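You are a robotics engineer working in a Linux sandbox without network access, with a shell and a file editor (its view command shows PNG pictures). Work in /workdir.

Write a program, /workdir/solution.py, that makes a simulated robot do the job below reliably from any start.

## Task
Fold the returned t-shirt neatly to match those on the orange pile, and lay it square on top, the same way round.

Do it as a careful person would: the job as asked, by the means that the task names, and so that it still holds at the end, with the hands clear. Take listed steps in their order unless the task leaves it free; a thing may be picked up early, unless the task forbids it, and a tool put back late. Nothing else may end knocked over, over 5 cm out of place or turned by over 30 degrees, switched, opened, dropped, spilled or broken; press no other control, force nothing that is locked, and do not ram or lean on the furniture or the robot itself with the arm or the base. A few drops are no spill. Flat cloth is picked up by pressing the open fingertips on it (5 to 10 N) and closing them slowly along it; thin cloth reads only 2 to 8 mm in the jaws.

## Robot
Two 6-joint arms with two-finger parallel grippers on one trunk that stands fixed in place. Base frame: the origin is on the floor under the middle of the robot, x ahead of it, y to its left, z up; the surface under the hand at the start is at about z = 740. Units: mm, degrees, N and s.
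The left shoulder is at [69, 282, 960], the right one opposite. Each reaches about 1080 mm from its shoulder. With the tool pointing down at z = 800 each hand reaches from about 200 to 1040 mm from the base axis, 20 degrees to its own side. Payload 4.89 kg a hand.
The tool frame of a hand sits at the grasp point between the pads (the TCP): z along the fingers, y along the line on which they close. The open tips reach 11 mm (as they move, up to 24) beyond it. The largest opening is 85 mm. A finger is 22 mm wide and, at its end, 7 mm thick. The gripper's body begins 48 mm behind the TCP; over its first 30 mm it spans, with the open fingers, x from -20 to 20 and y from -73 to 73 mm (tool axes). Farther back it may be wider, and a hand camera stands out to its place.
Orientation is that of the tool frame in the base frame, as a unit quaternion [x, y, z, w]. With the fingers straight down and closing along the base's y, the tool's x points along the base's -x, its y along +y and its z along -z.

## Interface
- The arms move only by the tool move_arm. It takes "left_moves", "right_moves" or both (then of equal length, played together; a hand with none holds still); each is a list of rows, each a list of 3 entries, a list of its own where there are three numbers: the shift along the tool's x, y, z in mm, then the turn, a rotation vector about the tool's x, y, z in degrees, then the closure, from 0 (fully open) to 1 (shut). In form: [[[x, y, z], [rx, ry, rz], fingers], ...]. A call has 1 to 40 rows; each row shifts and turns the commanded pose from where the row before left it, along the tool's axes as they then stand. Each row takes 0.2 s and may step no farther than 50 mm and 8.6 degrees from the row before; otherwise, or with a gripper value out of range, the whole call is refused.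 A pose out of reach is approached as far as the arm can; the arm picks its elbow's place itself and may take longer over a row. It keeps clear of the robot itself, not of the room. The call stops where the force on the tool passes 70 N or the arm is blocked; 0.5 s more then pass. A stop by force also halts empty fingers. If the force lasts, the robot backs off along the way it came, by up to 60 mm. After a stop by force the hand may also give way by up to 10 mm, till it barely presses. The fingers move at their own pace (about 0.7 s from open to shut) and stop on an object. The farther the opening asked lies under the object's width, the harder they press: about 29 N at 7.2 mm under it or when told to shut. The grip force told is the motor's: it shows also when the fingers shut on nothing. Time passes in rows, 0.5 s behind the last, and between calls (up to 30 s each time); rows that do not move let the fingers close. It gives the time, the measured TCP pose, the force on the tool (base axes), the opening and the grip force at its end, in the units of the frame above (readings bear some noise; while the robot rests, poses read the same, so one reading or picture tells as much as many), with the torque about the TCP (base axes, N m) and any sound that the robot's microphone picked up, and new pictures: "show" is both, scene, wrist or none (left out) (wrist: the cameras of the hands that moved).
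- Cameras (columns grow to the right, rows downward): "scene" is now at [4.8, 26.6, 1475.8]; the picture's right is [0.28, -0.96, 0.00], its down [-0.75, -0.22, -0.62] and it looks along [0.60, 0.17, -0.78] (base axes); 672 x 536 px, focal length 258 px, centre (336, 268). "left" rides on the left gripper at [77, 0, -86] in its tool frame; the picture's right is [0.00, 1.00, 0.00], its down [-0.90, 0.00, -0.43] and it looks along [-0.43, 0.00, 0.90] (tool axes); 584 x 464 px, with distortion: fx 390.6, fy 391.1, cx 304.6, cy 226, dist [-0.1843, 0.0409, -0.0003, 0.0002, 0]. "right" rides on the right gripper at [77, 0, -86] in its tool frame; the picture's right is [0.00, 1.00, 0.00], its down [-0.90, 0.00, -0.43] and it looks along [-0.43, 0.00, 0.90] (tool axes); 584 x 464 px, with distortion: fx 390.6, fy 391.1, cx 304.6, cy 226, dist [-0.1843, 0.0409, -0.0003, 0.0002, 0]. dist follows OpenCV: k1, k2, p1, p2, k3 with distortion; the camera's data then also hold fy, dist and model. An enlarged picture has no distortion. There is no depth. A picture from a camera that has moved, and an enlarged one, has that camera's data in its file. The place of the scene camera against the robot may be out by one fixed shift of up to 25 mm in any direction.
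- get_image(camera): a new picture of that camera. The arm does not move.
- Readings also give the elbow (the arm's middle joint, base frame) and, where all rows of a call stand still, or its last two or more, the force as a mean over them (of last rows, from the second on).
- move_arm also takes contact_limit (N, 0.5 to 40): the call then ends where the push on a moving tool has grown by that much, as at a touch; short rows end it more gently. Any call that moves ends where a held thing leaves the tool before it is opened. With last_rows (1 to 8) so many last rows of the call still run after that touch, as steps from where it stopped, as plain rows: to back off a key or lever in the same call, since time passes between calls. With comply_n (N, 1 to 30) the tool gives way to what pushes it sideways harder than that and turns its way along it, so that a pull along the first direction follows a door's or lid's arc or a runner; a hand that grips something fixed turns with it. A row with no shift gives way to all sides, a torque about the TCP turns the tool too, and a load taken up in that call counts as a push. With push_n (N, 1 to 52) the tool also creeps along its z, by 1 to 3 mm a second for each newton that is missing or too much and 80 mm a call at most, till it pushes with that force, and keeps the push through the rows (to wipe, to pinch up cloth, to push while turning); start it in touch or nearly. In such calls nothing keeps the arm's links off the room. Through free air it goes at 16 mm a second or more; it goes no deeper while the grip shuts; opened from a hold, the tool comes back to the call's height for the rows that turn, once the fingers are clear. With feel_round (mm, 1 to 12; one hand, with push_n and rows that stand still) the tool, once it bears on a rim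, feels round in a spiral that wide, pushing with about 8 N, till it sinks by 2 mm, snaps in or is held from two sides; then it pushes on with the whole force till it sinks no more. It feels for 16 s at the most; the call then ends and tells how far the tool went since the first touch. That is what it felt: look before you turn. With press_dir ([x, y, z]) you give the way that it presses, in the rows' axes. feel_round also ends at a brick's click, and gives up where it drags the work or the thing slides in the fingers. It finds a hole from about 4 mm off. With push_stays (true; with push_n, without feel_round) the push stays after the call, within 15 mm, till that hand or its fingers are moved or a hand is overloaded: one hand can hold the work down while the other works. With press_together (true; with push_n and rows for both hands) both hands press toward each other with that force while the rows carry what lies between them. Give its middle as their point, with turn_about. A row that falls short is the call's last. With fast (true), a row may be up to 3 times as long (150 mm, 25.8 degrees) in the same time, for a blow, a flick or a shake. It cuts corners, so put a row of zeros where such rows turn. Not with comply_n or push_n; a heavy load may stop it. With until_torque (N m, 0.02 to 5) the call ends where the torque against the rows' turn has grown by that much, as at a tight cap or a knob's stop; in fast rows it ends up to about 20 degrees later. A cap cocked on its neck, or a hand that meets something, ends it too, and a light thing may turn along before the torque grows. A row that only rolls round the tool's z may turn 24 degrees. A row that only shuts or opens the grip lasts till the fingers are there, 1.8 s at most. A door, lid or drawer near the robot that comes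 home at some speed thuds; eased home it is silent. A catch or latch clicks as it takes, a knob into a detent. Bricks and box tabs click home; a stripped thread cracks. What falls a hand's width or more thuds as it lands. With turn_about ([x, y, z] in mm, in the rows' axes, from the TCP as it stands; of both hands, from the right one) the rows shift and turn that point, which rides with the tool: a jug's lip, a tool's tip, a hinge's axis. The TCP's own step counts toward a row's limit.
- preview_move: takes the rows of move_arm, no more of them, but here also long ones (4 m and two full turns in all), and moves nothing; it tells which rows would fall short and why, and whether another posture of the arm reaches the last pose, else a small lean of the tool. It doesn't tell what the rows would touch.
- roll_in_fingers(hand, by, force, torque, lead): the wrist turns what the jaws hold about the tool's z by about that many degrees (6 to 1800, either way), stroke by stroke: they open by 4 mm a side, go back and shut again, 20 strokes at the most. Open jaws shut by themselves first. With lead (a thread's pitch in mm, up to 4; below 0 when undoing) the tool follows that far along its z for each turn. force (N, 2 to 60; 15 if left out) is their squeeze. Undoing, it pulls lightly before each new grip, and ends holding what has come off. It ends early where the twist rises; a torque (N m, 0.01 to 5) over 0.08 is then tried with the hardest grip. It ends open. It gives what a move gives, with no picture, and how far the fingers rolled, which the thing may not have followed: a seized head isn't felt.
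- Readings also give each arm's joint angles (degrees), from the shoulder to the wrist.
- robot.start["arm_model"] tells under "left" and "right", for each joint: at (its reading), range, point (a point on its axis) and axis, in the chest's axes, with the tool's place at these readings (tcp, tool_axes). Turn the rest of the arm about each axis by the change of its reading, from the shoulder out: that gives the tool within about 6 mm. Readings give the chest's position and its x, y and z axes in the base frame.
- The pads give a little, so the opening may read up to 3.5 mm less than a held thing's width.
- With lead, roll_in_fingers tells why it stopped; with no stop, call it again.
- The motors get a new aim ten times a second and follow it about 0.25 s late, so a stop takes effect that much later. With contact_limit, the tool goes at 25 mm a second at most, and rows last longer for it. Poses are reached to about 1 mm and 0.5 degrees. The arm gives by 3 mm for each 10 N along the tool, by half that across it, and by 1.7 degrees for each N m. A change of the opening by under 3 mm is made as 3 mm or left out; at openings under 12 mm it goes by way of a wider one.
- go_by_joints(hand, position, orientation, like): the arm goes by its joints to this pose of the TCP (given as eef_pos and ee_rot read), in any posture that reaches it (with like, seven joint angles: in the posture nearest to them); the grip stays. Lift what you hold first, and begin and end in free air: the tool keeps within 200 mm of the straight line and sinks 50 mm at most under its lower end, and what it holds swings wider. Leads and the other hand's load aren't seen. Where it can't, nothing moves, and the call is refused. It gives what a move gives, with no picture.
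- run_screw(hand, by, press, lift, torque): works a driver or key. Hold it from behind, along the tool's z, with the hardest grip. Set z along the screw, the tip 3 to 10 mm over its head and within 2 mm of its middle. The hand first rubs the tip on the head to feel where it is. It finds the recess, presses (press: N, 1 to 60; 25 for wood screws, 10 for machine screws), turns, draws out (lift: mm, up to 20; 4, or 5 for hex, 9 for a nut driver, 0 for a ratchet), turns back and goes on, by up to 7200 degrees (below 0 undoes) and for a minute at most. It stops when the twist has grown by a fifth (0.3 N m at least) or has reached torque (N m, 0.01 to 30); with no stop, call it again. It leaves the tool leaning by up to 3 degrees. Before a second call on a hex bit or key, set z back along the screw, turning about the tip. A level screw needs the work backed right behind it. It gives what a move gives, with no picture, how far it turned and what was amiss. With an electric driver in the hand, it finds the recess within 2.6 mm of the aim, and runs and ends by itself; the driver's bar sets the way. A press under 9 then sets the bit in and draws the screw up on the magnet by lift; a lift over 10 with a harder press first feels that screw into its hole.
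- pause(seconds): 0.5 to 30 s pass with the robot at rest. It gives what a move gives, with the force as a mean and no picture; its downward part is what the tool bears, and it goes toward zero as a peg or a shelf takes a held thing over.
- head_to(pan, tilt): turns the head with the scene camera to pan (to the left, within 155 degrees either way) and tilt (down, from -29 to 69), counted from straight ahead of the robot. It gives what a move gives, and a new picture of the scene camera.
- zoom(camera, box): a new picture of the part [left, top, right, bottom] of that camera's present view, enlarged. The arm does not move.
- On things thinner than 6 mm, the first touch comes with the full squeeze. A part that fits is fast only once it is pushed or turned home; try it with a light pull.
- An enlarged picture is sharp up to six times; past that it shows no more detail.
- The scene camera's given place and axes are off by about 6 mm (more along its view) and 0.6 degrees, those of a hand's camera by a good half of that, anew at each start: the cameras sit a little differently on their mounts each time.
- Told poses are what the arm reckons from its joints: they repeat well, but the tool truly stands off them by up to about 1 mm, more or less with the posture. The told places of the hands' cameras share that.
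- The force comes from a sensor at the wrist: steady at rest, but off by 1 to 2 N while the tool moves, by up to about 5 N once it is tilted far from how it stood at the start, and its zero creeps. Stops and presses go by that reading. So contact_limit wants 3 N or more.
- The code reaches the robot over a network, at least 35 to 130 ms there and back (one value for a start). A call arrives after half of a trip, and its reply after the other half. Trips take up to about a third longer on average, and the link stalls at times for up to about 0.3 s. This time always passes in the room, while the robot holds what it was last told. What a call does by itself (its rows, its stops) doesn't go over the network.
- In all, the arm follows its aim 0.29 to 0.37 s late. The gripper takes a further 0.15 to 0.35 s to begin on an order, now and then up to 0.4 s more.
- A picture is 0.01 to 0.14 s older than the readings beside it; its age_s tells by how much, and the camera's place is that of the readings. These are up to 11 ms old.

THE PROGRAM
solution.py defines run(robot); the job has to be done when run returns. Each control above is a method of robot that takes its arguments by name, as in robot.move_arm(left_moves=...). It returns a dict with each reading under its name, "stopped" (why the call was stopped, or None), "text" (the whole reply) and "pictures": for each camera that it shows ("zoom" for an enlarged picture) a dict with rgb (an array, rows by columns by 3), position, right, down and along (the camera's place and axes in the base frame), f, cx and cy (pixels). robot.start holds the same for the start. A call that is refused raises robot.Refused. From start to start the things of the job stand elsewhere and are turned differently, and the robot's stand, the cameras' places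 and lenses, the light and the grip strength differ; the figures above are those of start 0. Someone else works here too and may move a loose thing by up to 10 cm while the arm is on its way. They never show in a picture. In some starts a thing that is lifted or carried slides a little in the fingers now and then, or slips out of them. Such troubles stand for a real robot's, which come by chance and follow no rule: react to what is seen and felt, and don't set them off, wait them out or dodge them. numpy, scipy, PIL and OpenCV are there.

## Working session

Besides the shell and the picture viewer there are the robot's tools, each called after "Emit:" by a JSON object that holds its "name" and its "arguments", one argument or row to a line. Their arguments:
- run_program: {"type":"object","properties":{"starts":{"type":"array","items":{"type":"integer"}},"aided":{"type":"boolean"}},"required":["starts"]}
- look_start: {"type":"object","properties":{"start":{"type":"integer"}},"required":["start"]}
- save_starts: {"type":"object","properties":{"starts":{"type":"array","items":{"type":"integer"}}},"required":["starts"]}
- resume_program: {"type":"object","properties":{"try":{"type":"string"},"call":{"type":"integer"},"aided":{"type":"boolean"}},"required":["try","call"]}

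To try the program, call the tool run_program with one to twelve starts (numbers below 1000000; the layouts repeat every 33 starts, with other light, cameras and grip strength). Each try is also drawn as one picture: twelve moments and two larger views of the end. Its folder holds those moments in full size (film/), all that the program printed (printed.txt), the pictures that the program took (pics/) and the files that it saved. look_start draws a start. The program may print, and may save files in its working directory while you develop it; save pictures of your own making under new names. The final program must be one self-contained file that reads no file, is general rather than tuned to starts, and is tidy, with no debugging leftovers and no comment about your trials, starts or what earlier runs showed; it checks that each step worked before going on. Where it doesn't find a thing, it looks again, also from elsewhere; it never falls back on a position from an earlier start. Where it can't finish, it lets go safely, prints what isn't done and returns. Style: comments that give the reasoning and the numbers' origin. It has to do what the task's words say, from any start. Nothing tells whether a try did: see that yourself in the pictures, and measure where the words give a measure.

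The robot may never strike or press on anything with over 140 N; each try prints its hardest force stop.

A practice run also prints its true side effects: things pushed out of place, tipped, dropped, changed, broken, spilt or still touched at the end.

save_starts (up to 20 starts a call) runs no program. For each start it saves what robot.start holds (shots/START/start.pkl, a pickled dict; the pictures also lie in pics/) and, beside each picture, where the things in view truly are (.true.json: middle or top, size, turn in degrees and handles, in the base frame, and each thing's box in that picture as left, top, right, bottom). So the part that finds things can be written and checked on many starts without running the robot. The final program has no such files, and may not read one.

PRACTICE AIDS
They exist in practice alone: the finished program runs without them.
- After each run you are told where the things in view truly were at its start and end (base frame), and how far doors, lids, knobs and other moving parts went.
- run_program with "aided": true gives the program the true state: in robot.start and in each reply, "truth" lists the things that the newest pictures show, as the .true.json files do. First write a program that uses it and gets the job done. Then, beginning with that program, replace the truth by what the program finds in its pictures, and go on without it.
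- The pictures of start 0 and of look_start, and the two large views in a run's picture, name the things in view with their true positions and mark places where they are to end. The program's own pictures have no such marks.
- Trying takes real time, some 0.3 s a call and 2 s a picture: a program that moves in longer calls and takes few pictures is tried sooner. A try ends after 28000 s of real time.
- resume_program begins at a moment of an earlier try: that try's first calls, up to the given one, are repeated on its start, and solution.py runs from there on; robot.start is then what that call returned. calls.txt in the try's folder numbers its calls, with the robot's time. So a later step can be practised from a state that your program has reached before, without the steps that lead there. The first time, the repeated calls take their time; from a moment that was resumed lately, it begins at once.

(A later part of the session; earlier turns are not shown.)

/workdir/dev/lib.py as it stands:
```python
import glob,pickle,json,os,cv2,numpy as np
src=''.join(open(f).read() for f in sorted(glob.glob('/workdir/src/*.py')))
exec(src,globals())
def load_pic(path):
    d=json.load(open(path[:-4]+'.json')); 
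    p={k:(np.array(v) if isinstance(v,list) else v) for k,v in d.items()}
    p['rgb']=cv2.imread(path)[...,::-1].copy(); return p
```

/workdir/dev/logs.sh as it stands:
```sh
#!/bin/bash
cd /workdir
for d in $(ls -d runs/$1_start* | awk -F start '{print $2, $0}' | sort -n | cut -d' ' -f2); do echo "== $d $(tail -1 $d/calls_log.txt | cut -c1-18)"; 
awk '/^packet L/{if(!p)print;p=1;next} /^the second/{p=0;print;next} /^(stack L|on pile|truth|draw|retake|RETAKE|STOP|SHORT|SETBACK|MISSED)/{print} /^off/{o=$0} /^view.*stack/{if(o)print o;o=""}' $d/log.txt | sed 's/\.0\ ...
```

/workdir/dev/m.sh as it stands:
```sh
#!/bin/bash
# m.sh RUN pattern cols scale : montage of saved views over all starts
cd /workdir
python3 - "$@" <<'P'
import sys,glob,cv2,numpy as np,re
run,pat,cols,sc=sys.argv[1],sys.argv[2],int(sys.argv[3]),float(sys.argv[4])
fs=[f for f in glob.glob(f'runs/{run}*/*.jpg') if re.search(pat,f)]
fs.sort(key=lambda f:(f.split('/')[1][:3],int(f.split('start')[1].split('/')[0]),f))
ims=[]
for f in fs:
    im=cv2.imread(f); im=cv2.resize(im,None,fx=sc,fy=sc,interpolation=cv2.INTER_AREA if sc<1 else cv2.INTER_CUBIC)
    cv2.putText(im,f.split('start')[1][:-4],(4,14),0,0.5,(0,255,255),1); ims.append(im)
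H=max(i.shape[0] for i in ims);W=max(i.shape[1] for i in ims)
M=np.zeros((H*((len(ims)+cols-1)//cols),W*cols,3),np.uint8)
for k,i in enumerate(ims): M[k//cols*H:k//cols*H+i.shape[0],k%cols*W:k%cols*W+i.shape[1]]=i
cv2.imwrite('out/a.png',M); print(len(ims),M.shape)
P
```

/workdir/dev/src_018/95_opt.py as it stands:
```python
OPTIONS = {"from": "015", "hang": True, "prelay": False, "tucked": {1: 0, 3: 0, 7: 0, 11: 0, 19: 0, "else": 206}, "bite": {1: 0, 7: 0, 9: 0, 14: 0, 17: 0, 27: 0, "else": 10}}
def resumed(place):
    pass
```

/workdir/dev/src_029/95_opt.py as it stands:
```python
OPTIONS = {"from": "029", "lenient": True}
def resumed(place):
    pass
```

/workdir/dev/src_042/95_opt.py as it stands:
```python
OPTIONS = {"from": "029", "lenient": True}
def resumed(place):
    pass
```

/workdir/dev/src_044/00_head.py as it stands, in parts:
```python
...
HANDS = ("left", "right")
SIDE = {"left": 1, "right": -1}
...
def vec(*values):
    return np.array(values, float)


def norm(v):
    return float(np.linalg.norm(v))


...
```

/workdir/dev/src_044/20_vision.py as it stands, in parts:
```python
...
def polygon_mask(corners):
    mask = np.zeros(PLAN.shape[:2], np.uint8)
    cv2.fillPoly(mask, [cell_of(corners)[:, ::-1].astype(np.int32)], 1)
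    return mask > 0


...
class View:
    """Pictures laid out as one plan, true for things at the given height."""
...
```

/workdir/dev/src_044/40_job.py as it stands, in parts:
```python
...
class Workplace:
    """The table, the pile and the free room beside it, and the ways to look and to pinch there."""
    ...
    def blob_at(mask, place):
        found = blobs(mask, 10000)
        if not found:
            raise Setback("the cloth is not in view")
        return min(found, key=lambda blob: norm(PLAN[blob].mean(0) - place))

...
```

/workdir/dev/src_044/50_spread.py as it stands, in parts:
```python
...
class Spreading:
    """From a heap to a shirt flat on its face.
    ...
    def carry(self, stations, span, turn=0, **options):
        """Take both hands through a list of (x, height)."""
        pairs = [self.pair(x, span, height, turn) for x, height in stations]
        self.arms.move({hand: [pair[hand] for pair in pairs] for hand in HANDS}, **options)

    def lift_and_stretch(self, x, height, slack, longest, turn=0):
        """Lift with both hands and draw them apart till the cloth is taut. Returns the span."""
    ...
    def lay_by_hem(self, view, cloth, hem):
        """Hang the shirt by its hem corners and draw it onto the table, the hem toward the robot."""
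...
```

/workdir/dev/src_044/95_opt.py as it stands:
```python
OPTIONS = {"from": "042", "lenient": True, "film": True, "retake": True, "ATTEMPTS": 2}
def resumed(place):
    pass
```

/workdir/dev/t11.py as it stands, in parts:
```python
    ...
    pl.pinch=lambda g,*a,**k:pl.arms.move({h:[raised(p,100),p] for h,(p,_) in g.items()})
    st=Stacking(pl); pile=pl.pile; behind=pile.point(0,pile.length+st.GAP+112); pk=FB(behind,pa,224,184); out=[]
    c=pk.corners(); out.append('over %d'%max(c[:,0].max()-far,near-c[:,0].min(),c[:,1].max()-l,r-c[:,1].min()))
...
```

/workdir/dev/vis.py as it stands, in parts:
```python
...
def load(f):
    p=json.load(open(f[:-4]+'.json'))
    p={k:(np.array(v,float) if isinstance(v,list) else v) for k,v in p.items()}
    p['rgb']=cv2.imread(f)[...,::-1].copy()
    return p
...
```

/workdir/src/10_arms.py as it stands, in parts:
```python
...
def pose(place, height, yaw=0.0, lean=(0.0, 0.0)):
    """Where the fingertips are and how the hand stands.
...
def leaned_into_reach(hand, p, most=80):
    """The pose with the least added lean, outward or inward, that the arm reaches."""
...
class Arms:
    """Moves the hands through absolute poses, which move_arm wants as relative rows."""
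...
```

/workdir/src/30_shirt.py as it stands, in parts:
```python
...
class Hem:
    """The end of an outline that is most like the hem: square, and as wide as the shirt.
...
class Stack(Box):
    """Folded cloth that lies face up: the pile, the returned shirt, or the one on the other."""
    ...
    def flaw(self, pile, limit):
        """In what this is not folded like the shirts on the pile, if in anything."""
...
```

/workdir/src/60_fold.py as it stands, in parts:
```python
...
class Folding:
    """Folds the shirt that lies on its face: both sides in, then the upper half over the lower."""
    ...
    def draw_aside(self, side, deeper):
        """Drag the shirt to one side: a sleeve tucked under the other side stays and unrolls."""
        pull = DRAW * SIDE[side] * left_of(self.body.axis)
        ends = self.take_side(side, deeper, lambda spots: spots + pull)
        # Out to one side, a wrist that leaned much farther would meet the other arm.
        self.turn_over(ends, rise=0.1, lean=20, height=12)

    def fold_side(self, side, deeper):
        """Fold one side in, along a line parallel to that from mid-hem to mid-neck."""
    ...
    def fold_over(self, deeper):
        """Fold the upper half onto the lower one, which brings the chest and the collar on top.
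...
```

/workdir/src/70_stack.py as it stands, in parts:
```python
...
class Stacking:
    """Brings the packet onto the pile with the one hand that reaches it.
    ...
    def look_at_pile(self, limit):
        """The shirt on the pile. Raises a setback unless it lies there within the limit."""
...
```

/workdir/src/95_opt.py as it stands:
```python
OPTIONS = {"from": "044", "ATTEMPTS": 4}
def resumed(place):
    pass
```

```bash
cd /workdir; sed -i 's/"ATTEMPTS": 4/"ATTEMPTS": 3/' src/95_opt.py; ./build.sh; sed -i 's/Stacking(pl)/Stacking(pl,19)/' dev/t11.py; python3 dev/t11.py | grep -c FAIL; python3 - <<'P'
exec(open('/workdir/dev/lib.py').read())
def log(*a): pass
def log_stack(*a): pass
import glob
# the verdict on saved pictures, and a dry run of the arms against an ideal robot
for f in sorted(glob.glob('/workdir/runs/044_start*/v*_stack.pkl')):
    d=pickle.load(open(f,'rb')); pile=Stack.__new__(Stack); pile.__dict__.update(d['pile'])
    v=View(d['pictures'],d['h']-6); st=Stack(v,Workplace.blob_at(v.cloth,pile.centre),d['h'])
    class P: pass
    p=P(); p.pile=pile; p.arms=None; p.carrier='right'; p.look_at_stack=lambda *a:st
    try: r=Stacking(p,19).look_at_pile(19).flaw(pile,19)
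    except Setback as e: r=e
    print(f.split('/')[3:],round(pile.length),round(pile.width),r)
class R:
    Refused=KeyError
    def __init__(s):
        s.start=pickle.load(open('/workdir/shots/0/start.pkl','rb')); s.r=dict(s.start)
    def move_arm(s,**k):
        for h in HANDS:
            t=vec(*s.r[h+'_eef_pos']); q=Rotation.from_quat(s.r[h+'_ee_rot'])
            for a,b,c in k.get(h+'_moves',[]):
                assert norm(a)<=50 and norm(b)<=8.6
                t=t+q.apply(a); q=q*Rotation.from_rotvec(b,degrees=True)
            s.r[h+'_eef_pos']=t+np.random.normal(0,1,3); s.r[h+'_ee_rot']=q.as_quat()
        s.r['stopped']=None; return dict(s.r)
def log_call(*a): pass
for front,mid in ((390,0),(390,-200),(514,0),(390,60)):
    pl=Workplace(R()); pl.front,pl.middle=front,mid; sp=Spreading(pl); pl.arms.has_cloth=lambda h:True
    def log_state(*a): pass
    print(sp.lift_and_stretch(front+20,335,390,510), sp.lift_and_stretch(front+130,443,265,320,90)); sp.carry([(1050,443)],300,90,rest=1); print(pl.arms.pose['left'].round()); sp.carry([(front+125,55),(front+55,10)],300,90,step=40); print(pl.arms.pose['left'].round())
P
```

```text
1527 solution.py
2
['044_start0', 'v28_stack.pkl'] 219 180 None
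['044_start0', 'v29_stack.pkl'] 219 180 None
['044_start10', 'v24_stack.pkl'] 218 179 is not smooth
['044_start10', 'v25_stack.pkl'] 218 179 the shirt is not square on the pile
['044_start12', 'v27_stack.pkl'] 215 176 the shirt is not square on the pile
['044_start12', 'v28_stack.pkl'] 215 176 the shirt is not square on the pile
['044_start17', 'v26_stack.pkl'] 214 176 None
['044_start17', 'v27_stack.pkl'] 214 176 None
['044_start19', 'v24_stack.pkl'] 216 177 None
['044_start19', 'v25_stack.pkl'] 216 177 None
['044_start2', 'v30_stack.pkl'] 218 179 None
['044_start2', 'v31_stack.pkl'] 218 179 None
['044_start24', 'v24_stack.pkl'] 215 176 None
['044_start24', 'v25_stack.pkl'] 215 176 None
['044_start27', 'v29_stack.pkl'] 215 176 None
['044_start27', 'v30_stack.pkl'] 215 176 None
['044_start4', 'v24_stack.pkl'] 212 174 None
['044_start4', 'v25_stack.pkl'] 212 174 None
['044_start9', 'v24_stack.pkl'] 212 174 None
['044_start9', 'v25_stack.pkl'] 212 174 None
509.60348997966906 318.657616014357
[1050.  148.  443.  -90.   53.   -7.]
[445. 150.  10. -90.   0.   0.]
506.0462755613574 318.6821325044624
Traceback (most recent call last):
  File "<stdin>", line 30, in <module>
  File "<string>", line 925, in carry
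  File "<string>", line 195, in move
  File "<string>", line 173, in rows_along
  File "<string>", line 120, in leaned_into_reach
Setback: a place is out of reach
```

```bash
cd /workdir; python3 dev/t11.py | grep FAIL; cat > dev/t12.py <<'P'
# reach of the spreading and folding steps over a grid of work places
exec(open('/workdir/dev/lib.py').read())
import sys
def log(*a): pass
log_call=log_state=log_view=log
lay=pickle.load(open('/workdir/dev/lay.pkl','rb'))
print(sorted((int(v[0]),int(v[2]),int(v[3])) for v in lay.values()))
class FA:
    def __init__(s): s.pose={h:pose((500,300*SIDE[h]),300) for h in HANDS}; s.log=[]; s.reading={}
    place=Arms.place; at_height=Arms.at_height
    def move(s,paths,**k):
        for h,ps in paths.items():
            for p in np.atleast_2d(ps):
                q=leaned_into_reach(h,p); s.pose[h]=p; s.log.append((int(norm(q[4:]-p[4:])),int(norm(q[4:]))))
        return True
def shirt(x,y,l=157,r=157,sl=True):
    m=polygon_mask([(x,y+l),(x+405,y+l),(x+428,y+51),(x+417,y),(x+428,y-51),(x+405,y-r),(x,y-r)])
    for s,w in ((1,l),(-1,r)):
        if w>150: m|=polygon_mask([(x+250,y+s*150),(x+400,y+s*150),(x+320,y+s*245),(x+240,y+s*190)])
    return m
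for front in (390,450,514):
  for mid in (60,0,-100,-190):
    pl=Workplace.__new__(Workplace); pl.arms=FA(); pl.front,pl.middle=front,mid; pl.room=(mid-450,mid+265); pl.centre=vec(min(front+250,760),mid)
    pl.release=lambda h:None; pl.pinch=lambda g,*a,**k:pl.arms.move({h:p for h,(p,_) in g.items()})
    pl.look=lambda *a,**k:None; pl.shirt_in=lambda v:shirt(front+45,mid)
    class Pile: length=217; width=178
    pl.pile=Pile; sp=Spreading(pl); out=[]
    def F(c): f=Folding(pl,None,c); f.half=157; return f
    x=front+45
    def trail():
        for h in HANDS:
            try: sp.trail(h)
            except Setback as e:
                if 'reach' in str(e): raise
    for name,f in (('trail',trail),('doubled',sp.lay_doubled),('hem',lambda:sp.lay_by_hem(None,shirt(x+60,mid),Hem(shirt(x+60,mid)))),
        ('drawR',lambda:F(shirt(x,mid)).draw_aside('right',0)),('drawL',lambda:F(shirt(x,mid-110)).draw_aside('left',0)),
        ('foldL',lambda:F(shirt(x,mid)).fold_side('left',0)),('foldR',lambda:F(shirt(x,mid,92)).fold_side('right',0)),('over',lambda:F(shirt(x,mid,92,92)).fold_over(0))):
        pl.arms.log=[]
        try: f(); a=np.array(pl.arms.log); out.append('%s %d/%d'%(name,*a.max(0)))
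        except Setback as e: out.append(name+' FAIL')
    print(front,mid,' | '.join(out))
P
python3 dev/t12.py
```

```text
98 [1036. -886.] over 182 | slide add 2 lean 44 roll -29..0 | look add 15 lean 23 roll 116..119 | draw FAIL | pat add 0 lean 0 roll -92..-80
99 [1118. -700.] over 20 | slide FAIL | look add 15 lean 22 roll 105..107 | draw FAIL | pat add 0 lean 0 roll -67..-54
[(308, 110, -1084), (312, 108, -1086), (312, 258, -934), (312, 314, -882), (338, 836, -358), (358, 408, -776), (358, 414, -796), (364, 362, -838), (368, 298, -894), (410, 260, -936), (414, 304, -888), (456, 252, -930), (460, 210, -980), (460, 360, -842), (508, 420, -790), (514, 310, -888), (514, 358, -840)]
390 60 trail 18/18 | doubled 0/0 | hem 31/31 | drawR 0/20 | drawL 0/20 | foldL 0/35 | foldR 9/35 | over 0/41
390 0 trail 11/11 | doubled 0/0 | hem 29/29 | drawR 0/20 | drawL 0/20 | foldL 0/35 | foldR 0/35 | over 0/41
390 -100 trail 24/24 | doubled 0/0 | hem 35/35 | drawR 13/20 | drawL 0/20 | foldL 15/34 | foldR 0/35 | over 1/41
390 -190 trail 36/36 | doubled 0/0 | hem 43/43 | drawR 32/20 | drawL 0/20 | foldL 0/35 | foldR 0/35 | over 12/41
450 60 trail 24/24 | doubled 0/0 | hem 44/44 | drawR 0/20 | drawL 0/20 | foldL 2/34 | foldR 18/35 | over 3/41
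450 0 trail 17/17 | doubled 0/0 | hem 40/40 | drawR 0/20 | drawL 0/20 | foldL 9/34 | foldR 10/35 | over 0/41
450 -100 trail 29/29 | doubled 0/0 | hem 48/48 | drawR 18/20 | drawL 0/20 | foldL 23/35 | foldR 0/35 | over 5/43
450 -190 trail 42/42 | doubled 0/0 | hem 58/58 | drawR 38/23 | drawL 0/20 | foldL 0/35 | foldR 0/35 | over 5/53
514 60 trail 31/31 | doubled 0/0 | hem 58/58 | drawR 0/20 | drawL 0/20 | foldL 13/34 | foldR 29/35 | over 6/56
514 0 trail 23/23 | doubled 0/0 | hem 53/53 | drawR 6/20 | drawL 0/20 | foldL 21/34 | foldR 21/35 | over 5/52
514 -100 trail 36/36 | doubled 0/0 | hem 64/64 | drawR 25/20 | drawL 0/20 | foldL 37/34 | foldR 9/35 | over 6/60
514 -190 trail 50/50 | doubled 6/6 | hem FAIL | drawR 46/33 | drawL 0/22 | foldL 0/35 | foldR 0/35 | over FAIL
```

Emit:
{"name": "run_program", "arguments": {
  "starts": [38,39,41,46,51,53,54,56,59,61,62,64],
  "aided": true
}}

```text
start 38: the program ran to its end; ended at 904 s after 463 calls; force stops 0; side effects: none; picture: runs/045_start38/film.png
truly, at the start (base frame, mm): returned t-shirt middle [702.0, 58.0, 762.0], its own corners (two of the hem, then the upper outer ends) [[670.0, 91.0, 741.0], [691.0, 46.0, 762.0], [646.0, 149.0, 743.0], [647.0, -1.0, 741.0]], the middle of its top edge [823.0, 97.0, 744.0], 24% lying open
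truly, at the end (base frame, mm): returned t-shirt middle [722.0, -634.0, 792.0], its own corners (two of the hem, then the upper outer ends) [[806.0, -639.0, 793.0], [765.0, -733.0, 796.0], [753.0, -608.0, 791.0], [813.0, -609.0, 801.0]], the middle of its top edge [811.0, -694.0, 785.0], 30% lying open; folded orange t-shirt middle [720.0, -634.0, 771.0], turned -118.0 degrees; folded orange t-shirt middle [728.0, -631.0, 750.0], turned -121.0 degrees
Setback: the shirt is not square on the pile.
The shirt is folded and lies square on the pile.

start 39: the program ran to its end; ended at 428 s after 224 calls; force stops 0; side effects: none; picture: runs/045_start39/film.png
truly, at the start (base frame, mm): returned t-shirt middle [725.0, -110.0, 762.0], its own corners (two of the hem, then the upper outer ends) [[687.0, -83.0, 741.0], [715.0, -123.0, 762.0], [656.0, -29.0, 743.0], [679.0, -178.0, 741.0]], the middle of its top edge [838.0, -53.0, 744.0], 24% lying open
truly, at the end (base frame, mm): returned t-shirt middle [798.0, -612.0, 792.0], its own corners (two of the hem, then the upper outer ends) [[859.0, -560.0, 793.0], [866.0, -639.0, 793.0], [847.0, -567.0, 797.0], [814.0, -593.0, 787.0]], the middle of its top edge [907.0, -589.0, 778.0], 29% lying open; folded orange t-shirt middle [792.0, -616.0, 771.0], turned -80.0 degrees; folded orange t-shirt middle [804.0, -605.0, 750.0], turned -83.0 degrees
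The shirt is folded and lies square on the pile.

start 41: the program ran to its end; ended at 549 s after 283 calls; force stops 0; side effects: none; picture: runs/045_start41/film.png
truly, at the start (base frame, mm): returned t-shirt middle [677.0, 117.0, 762.0], its own corners (two of the hem, then the upper outer ends) [[635.0, 134.0, 741.0], [672.0, 102.0, 762.0], [591.0, 179.0, 743.0], [649.0, 41.0, 741.0]], the middle of its top edge [774.0, 199.0, 744.0], 24% lying open
truly, at the end (base frame, mm): returned t-shirt middle [626.0, -586.0, 792.0], its own corners (two of the hem, then the upper outer ends) [[707.0, -548.0, 791.0], [691.0, -646.0, 792.0], [672.0, -550.0, 797.0], [652.0, -566.0, 786.0]], the middle of its top edge [745.0, -600.0, 780.0], 29% lying open; folded orange t-shirt middle [629.0, -582.0, 771.0], turned -95.0 degrees; folded orange t-shirt middle [639.0, -583.0, 750.0], turned -98.0 degrees
The shirt is folded and lies square on the pile.

start 46: the program ran to its end; ended at 969 s after 509 calls; force stops 0; side effects: none; picture: runs/045_start46/film.png
truly, at the start (base frame, mm): returned t-shirt middle [644.0, 65.0, 762.0], its own corners (two of the hem, then the upper outer ends) [[612.0, 99.0, 741.0], [632.0, 54.0, 762.0], [591.0, 158.0, 743.0], [587.0, 8.0, 741.0]], the middle of its top edge [765.0, 101.0, 744.0], 24% lying open
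truly, at the end (base frame, mm): returned t-shirt middle [693.0, -472.0, 792.0], its own corners (two of the hem, then the upper outer ends) [[732.0, -418.0, 794.0], [765.0, -497.0, 790.0], [732.0, -439.0, 801.0], [717.0, -421.0, 792.0]], the middle of its top edge [811.0, -473.0, 782.0], 30% lying open; folded orange t-shirt middle [695.0, -473.0, 771.0], turned -85.0 degrees; folded orange t-shirt middle [707.0, -466.0, 750.0], turned -88.0 degrees
Setback: the folded shirt has its collar off the middle.
Setback: the hem corners did not come free.
Trying again: the cloth could not be pinched.
The shirt is folded and lies square on the pile.

start 51: the program ran to its end; ended at 1031 s after 551 calls; force stops 0; side effects: none; picture: runs/045_start51/film.png
truly, at the start (base frame, mm): returned t-shirt middle [638.0, -89.0, 762.0], its own corners (two of the hem, then the upper outer ends) [[608.0, -54.0, 741.0], [626.0, -100.0, 762.0], [590.0, 6.0, 743.0], [579.0, -144.0, 741.0]], the middle of its top edge [762.0, -59.0, 744.0], 24% lying open; folded orange t-shirt middle [675.0, -618.0, 771.0], turned -103.0 degrees
truly, at the end (base frame, mm): returned t-shirt middle [664.0, -630.0, 795.0], its own corners (two of the hem, then the upper outer ends) [[752.0, -620.0, 791.0], [722.0, -675.0, 794.0], [648.0, -681.0, 791.0], [697.0, -623.0, 788.0]], the middle of its top edge [766.0, -688.0, 788.0], 28% lying open; folded orange t-shirt middle [675.0, -618.0, 771.0], turned -103.0 degrees; folded orange t-shirt middle [685.0, -618.0, 750.0], turned -106.0 degrees
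Setback: the shirt is not square on the pile.
Setback: the hem corners did not come free.
Setback: the shirt is not square on the pile.
Not done: the shirt is not neatly folded on the pile, because the shirt is not square on the pile.

start 53: the program ran to its end; ended at 442 s after 224 calls; force stops 0; side effects: none; picture: runs/045_start53/film.png
truly, at the start (base frame, mm): returned t-shirt middle [748.0, -8.0, 762.0], its own corners (two of the hem, then the upper outer ends) [[713.0, 21.0, 741.0], [738.0, -20.0, 762.0], [684.0, 77.0, 743.0], [699.0, -72.0, 741.0]], the middle of its top edge [864.0, 43.0, 744.0], 24% lying open
truly, at the end (base frame, mm): returned t-shirt middle [760.0, -611.0, 792.0], its own corners (two of the hem, then the upper outer ends) [[847.0, -625.0, 791.0], [803.0, -686.0, 793.0], [806.0, -584.0, 795.0], [804.0, -625.0, 788.0]], the middle of its top edge [855.0, -663.0, 779.0], 29% lying open; folded orange t-shirt middle [754.0, -609.0, 771.0], turned -115.0 degrees; folded orange t-shirt middle [763.0, -604.0, 750.0], turned -118.0 degrees
The shirt is folded and lies square on the pile.

start 54: the program ran to its end; ended at 505 s after 254 calls; force stops 0; side effects: none; picture: runs/045_start54/film.png
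truly, at the start (base frame, mm): returned t-shirt middle [578.0, 50.0, 762.0], its own corners (two of the hem, then the upper outer ends) [[532.0, 53.0, 741.0], [577.0, 34.0, 762.0], [476.0, 81.0, 743.0], [576.0, -31.0, 741.0]], the middle of its top edge [642.0, 159.0, 744.0], 24% lying open; folded orange t-shirt middle [589.0, -589.0, 771.0], turned -77.0 degrees; folded orange t-shirt middle [599.0, -577.0, 750.0], turned -80.0 degrees
truly, at the end (base frame, mm): returned t-shirt middle [586.0, -586.0, 792.0], its own corners (two of the hem, then the upper outer ends) [[654.0, -543.0, 790.0], [673.0, -602.0, 790.0], [602.0, -536.0, 795.0], [640.0, -600.0, 787.0]], the middle of its top edge [697.0, -562.0, 783.0], 28% lying open; folded orange t-shirt middle [589.0, -589.0, 771.0], turned -77.0 degrees; folded orange t-shirt middle [599.0, -577.0, 750.0], turned -80.0 degrees
The shirt is folded and lies square on the pile.

start 56: the program ran to its end; ended at 492 s after 250 calls; force stops 0; side effects: none; picture: runs/045_start56/film.png
truly, at the start (base frame, mm): returned t-shirt middle [646.0, -111.0, 762.0], its own corners (two of the hem, then the upper outer ends) [[607.0, -86.0, 741.0], [638.0, -125.0, 762.0], [572.0, -34.0, 743.0], [605.0, -181.0, 741.0]], the middle of its top edge [756.0, -47.0, 744.0], 24% lying open
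truly, at the end (base frame, mm): returned t-shirt middle [635.0, -667.0, 792.0], its own corners (two of the hem, then the upper outer ends) [[717.0, -675.0, 791.0], [683.0, -734.0, 791.0], [690.0, -641.0, 794.0], [669.0, -668.0, 790.0]], the middle of its top edge [737.0, -725.0, 781.0], 29% lying open; folded orange t-shirt middle [639.0, -666.0, 771.0], turned -118.0 degrees; folded orange t-shirt middle [648.0, -663.0, 750.0], turned -120.0 degrees
The shirt is folded and lies square on the pile.

start 59: the program ran to its end; ended at 488 s after 239 calls; force stops 0; side effects: none; picture: runs/045_start59/film.png
truly, at the start (base frame, mm): returned t-shirt middle [642.0, -41.0, 762.0], its own corners (two of the hem, then the upper outer ends) [[595.0, -40.0, 741.0], [641.0, -57.0, 762.0], [538.0, -14.0, 743.0], [643.0, -122.0, 741.0]], the middle of its top edge [702.0, 71.0, 744.0], 24% lying open; folded orange t-shirt middle [575.0, -646.0, 771.0], turned -97.0 degrees
truly, at the end (base frame, mm): returned t-shirt middle [581.0, -636.0, 792.0], its own corners (two of the hem, then the upper outer ends) [[649.0, -602.0, 791.0], [648.0, -679.0, 791.0], [631.0, -594.0, 798.0], [630.0, -606.0, 789.0]], the middle of its top edge [694.0, -643.0, 771.0], 29% lying open; folded orange t-shirt middle [575.0, -646.0, 771.0], turned -97.0 degrees; folded orange t-shirt middle [585.0, -649.0, 750.0], turned -99.0 degrees
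The shirt is folded and lies square on the pile.

start 61: the program ran to its end; ended at 1020 s after 537 calls; force stops 0; side effects: none; picture: runs/045_start61/film.png
truly, at the start (base frame, mm): returned t-shirt middle [622.0, -121.0, 762.0], its own corners (two of the hem, then the upper outer ends) [[578.0, -107.0, 741.0], [617.0, -136.0, 762.0], [530.0, -67.0, 743.0], [601.0, -199.0, 741.0]], the middle of its top edge [710.0, -30.0, 744.0], 24% lying open; folded orange t-shirt middle [690.0, -640.0, 771.0], turned -99.0 degrees; folded orange t-shirt middle [700.0, -644.0, 750.0], turned -102.0 degrees
truly, at the end (base frame, mm): returned t-shirt middle [706.0, -9.0, 746.0], its own corners (two of the hem, then the upper outer ends) [[804.0, 193.0, 771.0], [687.0, 89.0, 746.0], [802.0, -230.0, 760.0], [484.0, 72.0, 747.0]], the middle of its top edge [602.0, -161.0, 742.0], 68% lying open; folded orange t-shirt middle [689.0, -640.0, 771.0], turned -99.0 degrees; folded orange t-shirt middle [700.0, -644.0, 750.0], turned -102.0 degrees
Setback: the folded shirt has its collar off the middle.
Setback: the shirt is not square on the pile.
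Setback: the hem corners did not come free.
Not done: the shirt is not neatly folded on the pile, because the hem corners did not come free.

start 62: the program ran to its end; ended at 425 s after 224 calls; force stops 0; side effects: none; picture: runs/045_start62/film.png
truly, at the start (base frame, mm): returned t-shirt middle [684.0, 23.0, 762.0], its own corners (two of the hem, then the upper outer ends) [[639.0, 34.0, 741.0], [681.0, 7.0, 762.0], [589.0, 71.0, 743.0], [669.0, -57.0, 741.0]], the middle of its top edge [766.0, 120.0, 744.0], 24% lying open; folded orange t-shirt middle [641.0, -667.0, 771.0], turned -117.0 degrees; folded orange t-shirt middle [650.0, -663.0, 750.0], turned -119.0 degrees
truly, at the end (base frame, mm): returned t-shirt middle [646.0, -664.0, 792.0], its own corners (two of the hem, then the upper outer ends) [[723.0, -648.0, 793.0], [701.0, -722.0, 790.0], [657.0, -746.0, 791.0], [680.0, -618.0, 795.0]], the middle of its top edge [755.0, -705.0, 778.0], 28% lying open; folded orange t-shirt middle [641.0, -667.0, 771.0], turned -117.0 degrees; folded orange t-shirt middle [650.0, -663.0, 750.0], turned -119.0 degrees
The shirt is folded and lies square on the pile.

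start 64: the program ran to its end; ended at 427 s after 224 calls; force stops 0; side effects: none; picture: runs/045_start64/film.png
truly, at the start (base frame, mm): returned t-shirt middle [732.0, 13.0, 762.0], its own corners (two of the hem, then the upper outer ends) [[695.0, 40.0, 741.0], [724.0, 0.0, 762.0], [662.0, 93.0, 743.0], [688.0, -55.0, 741.0]], the middle of its top edge [844.0, 73.0, 744.0], 24% lying open
truly, at the end (base frame, mm): returned t-shirt middle [796.0, -559.0, 792.0], its own corners (two of the hem, then the upper outer ends) [[862.0, -505.0, 791.0], [872.0, -579.0, 792.0], [816.0, -510.0, 795.0], [837.0, -541.0, 787.0]], the middle of its top edge [901.0, -523.0, 784.0], 29% lying open; folded orange t-shirt middle [796.0, -561.0, 771.0], turned -67.0 degrees; folded orange t-shirt middle [804.0, -554.0, 750.0], turned -69.0 degrees
The shirt is folded and lies square on the pile.
```

```bash
cd /workdir; dev/logs.sh 045; dev/m.sh 045 '_stack' 8 0.98
```

```text
== runs/045_start38 t=903.9 real=4331 
the second fold L 424 W 179 (181) dir 3.7 fill 0.97 neck 16 425 slope 0.02 misfit 1.2 foot [426. -17.]
packet L 223 W 183 h 27 fill 0.94 overhang 5 dir -175.3 ratio 0.92 neck 7 misfit 2.1 slope -0.08 
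stack L 217 W 181 h 70 fill 0.95 overhang 8 dir -30.4 ratio 0.77 neck -13 misfit 2.2 slope -0.01 flaw is not smooth
off [ 8. -1.] turn -3
on pile: up 27 turn -2.4 foot [-3.  4.] overhang 15 neck -25 print [-15.  17.]
truth corners [[-90, 5], [-90, 214], [89, 213], [89, 12]] neck [-24. 218.] top 37
SETBACK the shirt is not square on the pile
the second fold L 433 W 177 (181) dir -2.5 fill 0.98 neck 19 431 slope -0.12 misfit 1.8 foot [427.   8.]
packet L 213 W 194 h 27 fill 0.95 overhang 5 dir 177 ratio 0.88 neck 4 misfit 1.1 slope -0.01 
stack L 212 W 188 h 70 fill 0.94 overhang 6 dir -28.8 ratio 0.79 neck -5 misfit 1.8 slope -0.05 flaw is not smooth
off [ 1. -3.] turn -2.1
on pile: up 27 turn -1 foot [-3.  6.] overhang 13 neck -11 print [-17.   9.]
truth corners [[-90, 13], [-101, 208], [93, 200], [91, 20]] neck [ -8. 213.] top 50
stack L 214 W 197 h 70 fill 0.93 overhang 9 dir -25.1 ratio 0.84 neck -19 misfit 1.7 slope 0.03 
on pile: up 27 turn 2.6 foot [-5.  5.] overhang 23 neck -15 print [-18.  12.]
truth corners [[-92, 10], [-103, 208], [113, 196], [92, 17]] neck [-10. 214.] top 30
== runs/045_start39 t=428.0 real=2751 
the second fold L 421 W 184 (185) dir 4.2 fill 0.97 neck -2 421 slope 0.05 misfit 1 foot [478. -14.]
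packet L 239 W 184 h 27 fill 0.95 overhang 2 dir -174.3 ratio 1.00 neck 14 misfit 1.4 slope -0.03 
stack L 225 W 181 h 70 fill 0.95 overhang 4 dir 9.6 ratio 0.86 neck 2 misfit 1.6 slope -0.00 
off [ 4. -1.] turn 0.1
on pile: up 27 turn -0.1 foot [2. 5.] overhang 15 neck 4 print [ 5. 23.]
truth corners [[85, -0], [-86, 19], [-91, 211], [87, 220]] neck [  8. 218.] top 39
stack L 225 W 184 h 70 fill 0.95 overhang 6 dir 9.3 ratio 0.89 neck 5 misfit 1.5 slope -0.05 
on pile: up 27 turn -0.4 foot [3. 6.] overhang 17 neck 6 print [ 5. 26.]
truth corners [[86, -0], [-87, 16], [-95, 212], [95, 217]] neck [  9. 220.] top 30
== runs/045_start41 t=548.8 real=3299 
the second fold L 430 W 191 (182) dir 5.2 fill 0.96 neck -10 429 slope 0.08 misfit 1.3 foot [440. -13.]
packet L 224 W 187 h 27 fill 0.94 overhang 3 dir -174.1 ratio 0.95 neck 13 misfit 2.7 slope -0.13 
stack L 222 W 183 h 70 fill 0.94 overhang 4 dir -7.7 ratio 0.80 neck 13 misfit 3.9 slope -0.09 flaw is not smooth
off [ 3. -1.] turn -0.7
on pile: up 27 turn -3.1 foot [-2.  2.] overhang 15 neck -1 print [-8. 16.]
truth corners [[-87, 7], [-95, 216], [78, 223], [93, 21]] neck [ -8. 230.] top 32
stack L 224 W 184 h 70 fill 0.95 overhang 3 dir -6.9 ratio 0.87 neck 4 misfit 1.9 slope -0.04 
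on pile: up 27 turn -2.4 foot [-2.  2.] overhang 13 neck -7 print [-8. 20.]
truth corners [[-86, 2], [-99, 217], [83, 227], [93, 18]] neck [ -7. 231.] top 26
== runs/045_start46 t=969.2 real=4571 
the second fold L 424 W 194 (184) dir 5.1 fill 0.96 neck 5 425 slope 0.05 misfit 1.2 foot [413.  33.]
packet L 227 W 194 h 27 fill 0.93 overhang 4 dir -174.4 ratio 0.95 neck 23 misfit 2.6 slope -0.13 
SETBACK the folded shirt has its collar off the middle
SETBACK the hem corners did not come free
the second fold L 420 W 188 (185) dir 2.8 fill 0.97 neck -7 421 slope -0.04 misfit 1.4 foot [445.  40.]
STOP t=776.9 stopped in row 1 (right hand): the held thing left the tool; the commanded pose is now the measured one
MISSED the cloth could not be pinched
packet L 232 W 184 h 27 fill 0.95 overhang 2 dir -176.2 ratio 0.87 neck 2 misfit 1.9 slope 0.02 
stack L 226 W 185 h 69 fill 0.95 overhang 5 dir 4.3 ratio 0.78 neck -4 misfit 2 slope -0.03 flaw is not smooth
off [ 2. -1.] turn -1.1
on pile: up 27 turn -1.1 foot [3. 2.] overhang 11 neck -5 print [-7. 20.]
truth corners [[86, 10], [-84, 2], [-98, 208], [85, 216]] neck [ -9. 221.] top 36
stack L 228 W 190 h 69 fill 0.95 overhang 4 dir 3.9 ratio 0.85 neck -5 misfit 1.7 slope -0.04 
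on pile: up 27 turn -1.5 foot [3. 2.] overhang 13 neck -8 print [-9. 24.]
truth corners [[87, 6], [-86, 0], [-102, 210], [85, 221]] neck [-11. 223.] top 30
== runs/045_start51 t=1031.0 real=4414
the second fold L 433 W 191 (181) dir 2.9 fill 0.97 neck 5 429 slope 0.14 misfit 2.1 foot [432. -80.]
packet L 225 W 182 h 27 fill 0.94 overhang 4 dir -177.2 ratio 0.93 neck -9 misfit 1.7 slope -0.07 
stack L 220 W 181 h 70 fill 0.94 overhang 5 dir -16.3 ratio 0.82 neck -16 misfit 3.2 slope 0.01 
off [ 4. -2.] turn -1
on pile: up 27 turn -3.2 foot [-3. -0.] overhang 20 neck -31 print [-19.  12.]
truth corners [[-82, -4], [-90, 219], [81, 216], [92, 18]] neck [-26. 223.] top 36
SETBACK the shirt is not square on the pile
SETBACK the hem corners did not come free
the second fold L 438 W 187 (182) dir 4.5 fill 0.95 neck -7 432 slope 0.18 misfit 1.9 foot [436. -79.]
packet L 225 W 176 h 27 fill 0.94 overhang 4 dir -175.7 ratio 0.95 neck -11 misfit 1.5 slope -0.08 
stack L 219 W 181 h 70 fill 0.94 overhang 8 dir -16.7 ratio 0.87 neck -26 misfit 2.3 slope 0.07 flaw has its collar off the middle
off [-0. -2.] turn 0.1
on pile: up 27 turn -3.6 foot [-2. -2.] overhang 25 neck -42 print [-23.  13.]
truth corners [[-77, -8], [-109, 196], [59, 221], [93, 17]] neck [-40. 217.] top 34
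SETBACK the shirt is not square on the pile
== runs/045_start53 t=442.1 real=2853 
the second fold L 431 W 177 (182) dir 3.2 fill 0.97 neck 11 432 slope 0.03 misfit 0.9 foot [474.   1.]
packet L 226 W 189 h 27 fill 0.92 overhang 4 dir -176.1 ratio 0.94 neck 8 misfit 3.3 slope -0.13 
stack L 216 W 184 h 70 fill 0.93 overhang 7 dir -24.3 ratio 0.87 neck -7 misfit 2.4 slope -0.04 
off [ 6. -5.] turn -2.6
on pile: up 27 turn 1.1 foot [-6.  6.] overhang 13 neck -9 print [-18.  23.]
truth corners [[-97, 22], [-80, 225], [98, 204], [85, 19]] neck [ -8. 222.] top 39
stack L 210 W 188 h 70 fill 0.95 overhang 7 dir -23.5 ratio 0.81 neck -10 misfit 1.7 slope -0.00 
on pile: up 27 turn 1.9 foot [-5. 10.] overhang 14 neck -8 print [-10.  24.]
truth corners [[-97, 21], [-89, 225], [105, 206], [85, 15]] neck [ -8. 223.] top 28
== runs/045_start54 t=504.7 real=3100 
the second fold L 434 W 176 (182) dir 5.4 fill 0.99 neck 4 434 slope 0.08 misfit 1.2 foot [403.  -3.]
packet L 221 W 180 h 27 fill 0.95 overhang 2 dir -171.9 ratio 0.93 neck -2 misfit 0.9 slope -0.01 
stack L 218 W 176 h 70 fill 0.95 overhang 4 dir 14.9 ratio 0.88 neck -7 misfit 0.8 slope -0.02 
off [2. 1.] turn 0.5
on pile: up 27 turn 2.3 foot [-1.  4.] overhang 12 neck 1 print [-6. 15.]
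truth corners [[79, 4], [-85, 16], [-86, 219], [102, 205]] neck [ -1. 220.] top 38
stack L 219 W 179 h 70 fill 0.95 overhang 4 dir 15 ratio 0.90 neck -7 misfit 0.9 slope -0.02 
on pile: up 27 turn 2.4 foot [-1.  4.] overhang 13 neck 2 print [-6. 18.]
truth corners [[80, 2], [-85, 11], [-87, 219], [107, 203]] neck [  1. 220.] top 26
== runs/045_start56 t=491.5 real=3127 
the second fold L 426 W 176 (181) dir 0.1 fill 0.97 neck 5 427 slope 0.02 misfit 1.2 foot [444. -34.]
packet L 223 W 178 h 27 fill 0.96 overhang 3 dir -178.8 ratio 0.96 neck 4 misfit 3.2 slope -0.05 
stack L 216 W 177 h 70 fill 0.96 overhang 4 dir -29.9 ratio 0.88 neck -1 misfit 2.1 slope -0.02 
off [0. 2.] turn -0.3
on pile: up 27 turn -2.9 foot [-2.  3.] overhang 13 neck -13 print [-9. 17.]
truth corners [[-77, -6], [-90, 213], [84, 214], [82, 7]] neck [ -8. 218.] top 35
stack L 222 W 180 h 70 fill 0.95 overhang 5 dir -28.9 ratio 0.92 neck -1 misfit 1.6 slope -0.01 
on pile: up 27 turn -1.9 foot [-2. -1.] overhang 13 neck -11 print [-9. 19.]
truth corners [[-79, -9], [-94, 213], [87, 214], [84, 3]] neck [ -8. 220.] top 27
== runs/045_start59 t=487.6 real=3148 
the second fold L 430 W 184 (183) dir -0.3 fill 0.97 neck 5 431 slope -0.01 misfit 1.2 foot [408. -21.]
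packet L 232 W 181 h 27 fill 0.96 overhang 2 dir -179.6 ratio 0.95 neck -2 misfit 1.1 slope -0.02 
stack L 225 W 181 h 69 fill 0.95 overhang 5 dir -1.6 ratio 0.83 neck -5 misfit 2.1 slope -0.01 
off [1. 2.] turn 0.1
on pile: up 27 turn 4.8 foot [-4.  4.] overhang 20 neck 10 print [ 1. 22.]
truth corners [[82, -5], [-92, 21], [-80, 225], [108, 204]] neck [ 10. 224.] top 37
stack L 227 W 182 h 69 fill 0.95 overhang 6 dir -0.8 ratio 0.89 neck -4 misfit 2.1 slope 0.00 
on pile: up 27 turn 5.5 foot [-5.  3.] overhang 22 neck 13 print [ 1. 27.]
truth corners [[82, -5], [-91, 20], [-84, 227], [112, 205]] neck [ 11. 224.] top 28
== runs/045_start61 t=1020.1 real=4686
the second fold L 426 W 184 (183) dir 6 fill 0.98 neck 4 427 slope 0.05 misfit 1 foot [421. -32.]
packet L 225 W 189 h 27 fill 0.94 overhang 5 dir -169.9 ratio 0.97 neck 14 misfit 1.5 slope -0.04 
SETBACK the folded shirt has its collar off the middle
the second fold L 424 W 182 (183) dir -2.8 fill 0.97 neck -8 426 slope 0.00 misfit 1 foot [412. -17.]
packet L 231 W 185 h 27 fill 0.94 overhang 6 dir 178.3 ratio 0.96 neck 19 misfit 1.2 slope -0.01 
stack L 228 W 180 h 70 fill 0.93 overhang 4 dir -8.3 ratio 0.85 neck 23 misfit 3.1 slope -0.11 
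off [ 0. -3.] turn 0.6
on pile: up 27 turn 0.5 foot [1. 2.] overhang 17 neck 26 print [ 7. 20.]
truth corners [[-86, 13], [-67, 224], [97, 216], [87, 4]] neck [ 26. 221.] top 37
SETBACK the shirt is not square on the pile
SETBACK the hem corners did not come free
== runs/045_start62 t=425.0 real=2793 
the second fold L 429 W 176 (187) dir 3.5 fill 0.97 neck 7 430 slope -0.04 misfit 1.2 foot [434.  -4.]
packet L 236 W 180 h 27 fill 0.96 overhang 3 dir -176.4 ratio 0.94 neck 1 misfit 2.1 slope -0.05 
stack L 230 W 180 h 70 fill 0.95 overhang 3 dir -23.9 ratio 0.79 neck -1 misfit 3.1 slope -0.06 flaw is not smooth
off [ 2. -1.] turn 0.2
on pile: up 27 turn 2.7 foot [-1.  3.] overhang 17 neck 9 print [-0. 24.]
truth corners [[-98, 34], [-77, 236], [94, 213], [77, 1]] neck [  7. 231.] top 35
stack L 229 W 181 h 70 fill 0.96 overhang 3 dir -23.7 ratio 0.85 neck -11 misfit 2.3 slope -0.03 
on pile: up 27 turn 2.9 foot [-0.  3.] overhang 14 neck 0 print [ 1. 28.]
truth corners [[-97, 25], [-80, 238], [99, 211], [78, 0]] neck [  8. 231.] top 27
== runs/045_start64 t=427.0 real=2805 
the second fold L 429 W 181 (184) dir 1.7 fill 0.98 neck 10 431 slope 0.05 misfit 0.8 foot [484.   9.]
packet L 228 W 188 h 27 fill 0.94 overhang 9 dir -173.8 ratio 0.99 neck 7 misfit 1.2 slope -0.07 
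stack L 221 W 183 h 70 fill 0.95 overhang 8 dir 22.6 ratio 0.81 neck -5 misfit 1.1 slope -0.01 
off [ 9. -2.] turn -1.4
on pile: up 27 turn -0.6 foot [1. 2.] overhang 10 neck -6 print [-4. 14.]
truth corners [[90, 14], [-77, 11], [-89, 216], [105, 208]] neck [ -4. 220.] top 36
stack L 222 W 186 h 70 fill 0.95 overhang 6 dir 23 ratio 0.85 neck -8 misfit 0.8 slope -0.02 
on pile: up 27 turn -0.2 foot [2. 3.] overhang 11 neck -7 print [-3. 17.]
truth corners [[89, 10], [-78, 9], [-92, 215], [105, 210]] neck [ -3. 222.] top 27
24 (588, 1568, 3)
```

View /workdir/out/a.png

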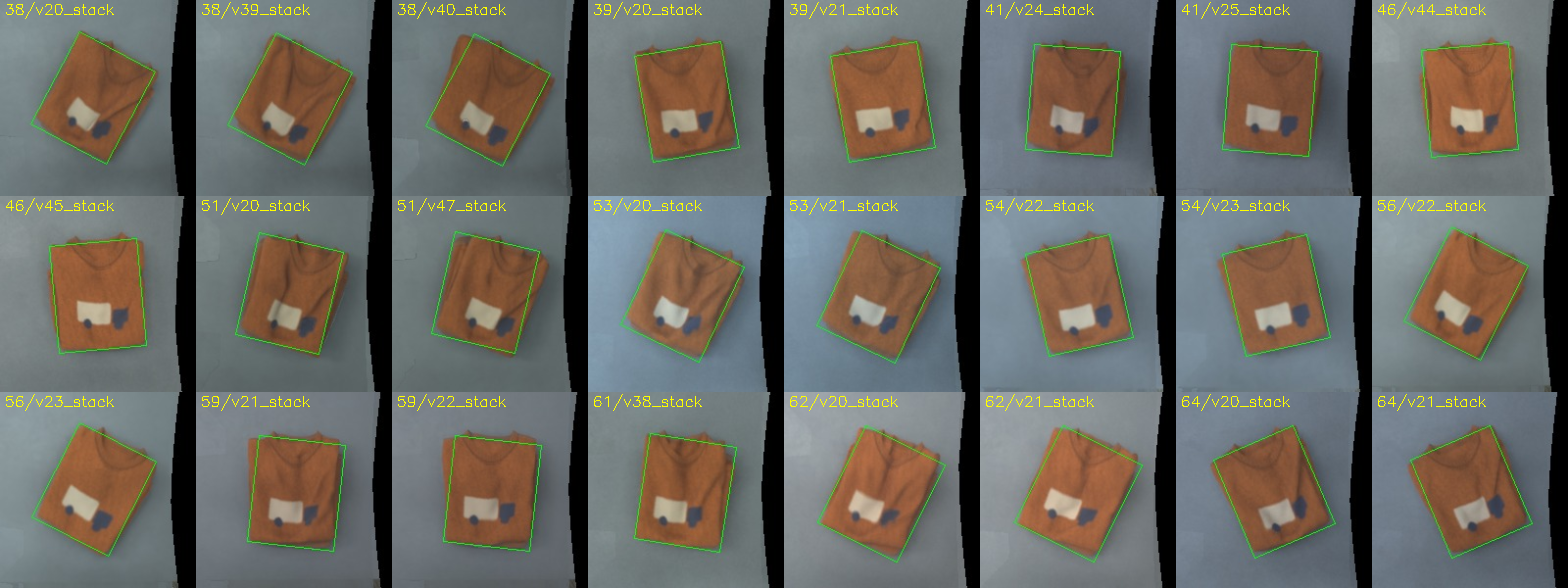

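```bash
cd /workdir; cat > dev/skew2.py <<'P'
import re,glob,sys,numpy as np
for run in sys.argv[1:]:
  for d in sorted(glob.glob(f'/workdir/runs/{run}_start*'),key=lambda d:int(d.split('start')[1])):
    L=open(d+'/log.txt').read().splitlines(); C=open(d+'/calls_log.txt').read().splitlines()
    pk=[]; t=None; turns=[]
    for i,l in enumerate(L):
        if l.startswith('the second'): pk=[]; turns=[]; done=False
        if l.startswith('packet L'):
            m=re.search(r'print \S+ \[ *(\S+) +(\S+)\].* neck (\S+) misfit \S+ slope (\S+)',l); pk.append('%d/%d'%(float(m[1]),int(m[3])))
        if l.startswith('view') and 'packet' in l: t=float(l.split('t=')[1])
        if l.startswith('off'): turns.append(round(float(l.split('turn')[1])))
        if l.startswith('on pile') and not done:
            done=True
            c=[x for x in C if x.startswith('t=') and float(x[2:].split()[0])>t and 'gf 2' in x][0]
            m=re.search(r'[lr] \[(.*?)\].*open (\S+)',c); p=[int(v) for v in m[1].split(',')]
            a=float(re.search(r'dir (\S+)',[x for x in L[:i] if x.startswith('pile')][-1])[1])
            lean=np.array(p[4:]); ax=np.array([np.cos(np.radians(a)),np.sin(np.radians(a))])
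            mm=re.search(r'turn (\S+) foot.*print \[ *(\S+) +',l); nk=re.search(r'neck \[ *(\S+)',L[i+1])[1]
            print(d[-11:].split('/')[-1],'dir %4d'%a,'yaw-dir %4d lean along %3d across %3d z %d op %s'%(p[3]-a,lean@ax,lean@[-ax[1],ax[0]],p[2],m[2]),'turns',turns,'print/neck',*pk,'-> turn',mm[1],'print',mm[2],'neck',nk)
P
python3 dev/skew2.py 042 044 045
```

```text
Traceback (most recent call last):
  File "/workdir/dev/skew2.py", line 9, in <module>
    m=re.search(r'print \S+ \[ *(\S+) +(\S+)\].* neck (\S+) misfit \S+ slope (\S+)',l); pk.append('%d/%d'%(float(m[1]),int(m[3])))
                                                                                                                 ~^^^
TypeError: 'NoneType' object is not subscriptable
```

```bash
cd /workdir; python3 dev/skew2.py 044 045; dev/m.sh 045_start '(38|51|61|53|59)/.*_packet' 8 0.98
```

```text
044_start0 dir   31 yaw-dir  -90 lean along   0 across   0 z 3 op 3.9 turns [-150, -5, 1] print/neck 16/10 15/10 15/10 -> turn -6.6 print 3. neck -15.
044_start2 dir    9 yaw-dir   90 lean along   0 across   0 z 48 op 4.5 turns [-172, -4, 2] print/neck 13/7 12/7 9/8 -> turn -2.6 print 0. neck -9.
044_start4 dir   23 yaw-dir   66 lean along   0 across   0 z 130 op 0.0 turns [-156, -7, -1] print/neck 8/8 9/13 8/10 -> turn -1.4 print 4. neck 2.
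044_start9 dir   27 yaw-dir  -90 lean along   0 across   0 z 40 op 85.1 turns [-154, -4, 0] print/neck 5/18 6/17 5/16 -> turn -3.1 print -0. neck -3.
044_start10 dir  -22 yaw-dir  112 lean along   0 across   0 z 130 op 0.0 turns [154, 2, 0] print/neck 4/2 4/2 3/2 -> turn -4.3 print -8. neck -20.
24 (588, 1568, 3)Traceback (most recent call last):
  File "/workdir/dev/skew2.py", line 14, in <module>
    c=[x for x in C if x.startswith('t=') and float(x[2:].split()[0])>t and 'gf 2' in x][0]
      ~~~~~~~~~~~~~~~~~~~~~~~~~~~~~~~~~~~~~~~~~~~~~~~~~~~~~~~~~~~~~~~~~~~~~~~~~~~~~~~~~~^^^
IndexError: list index out of range
```

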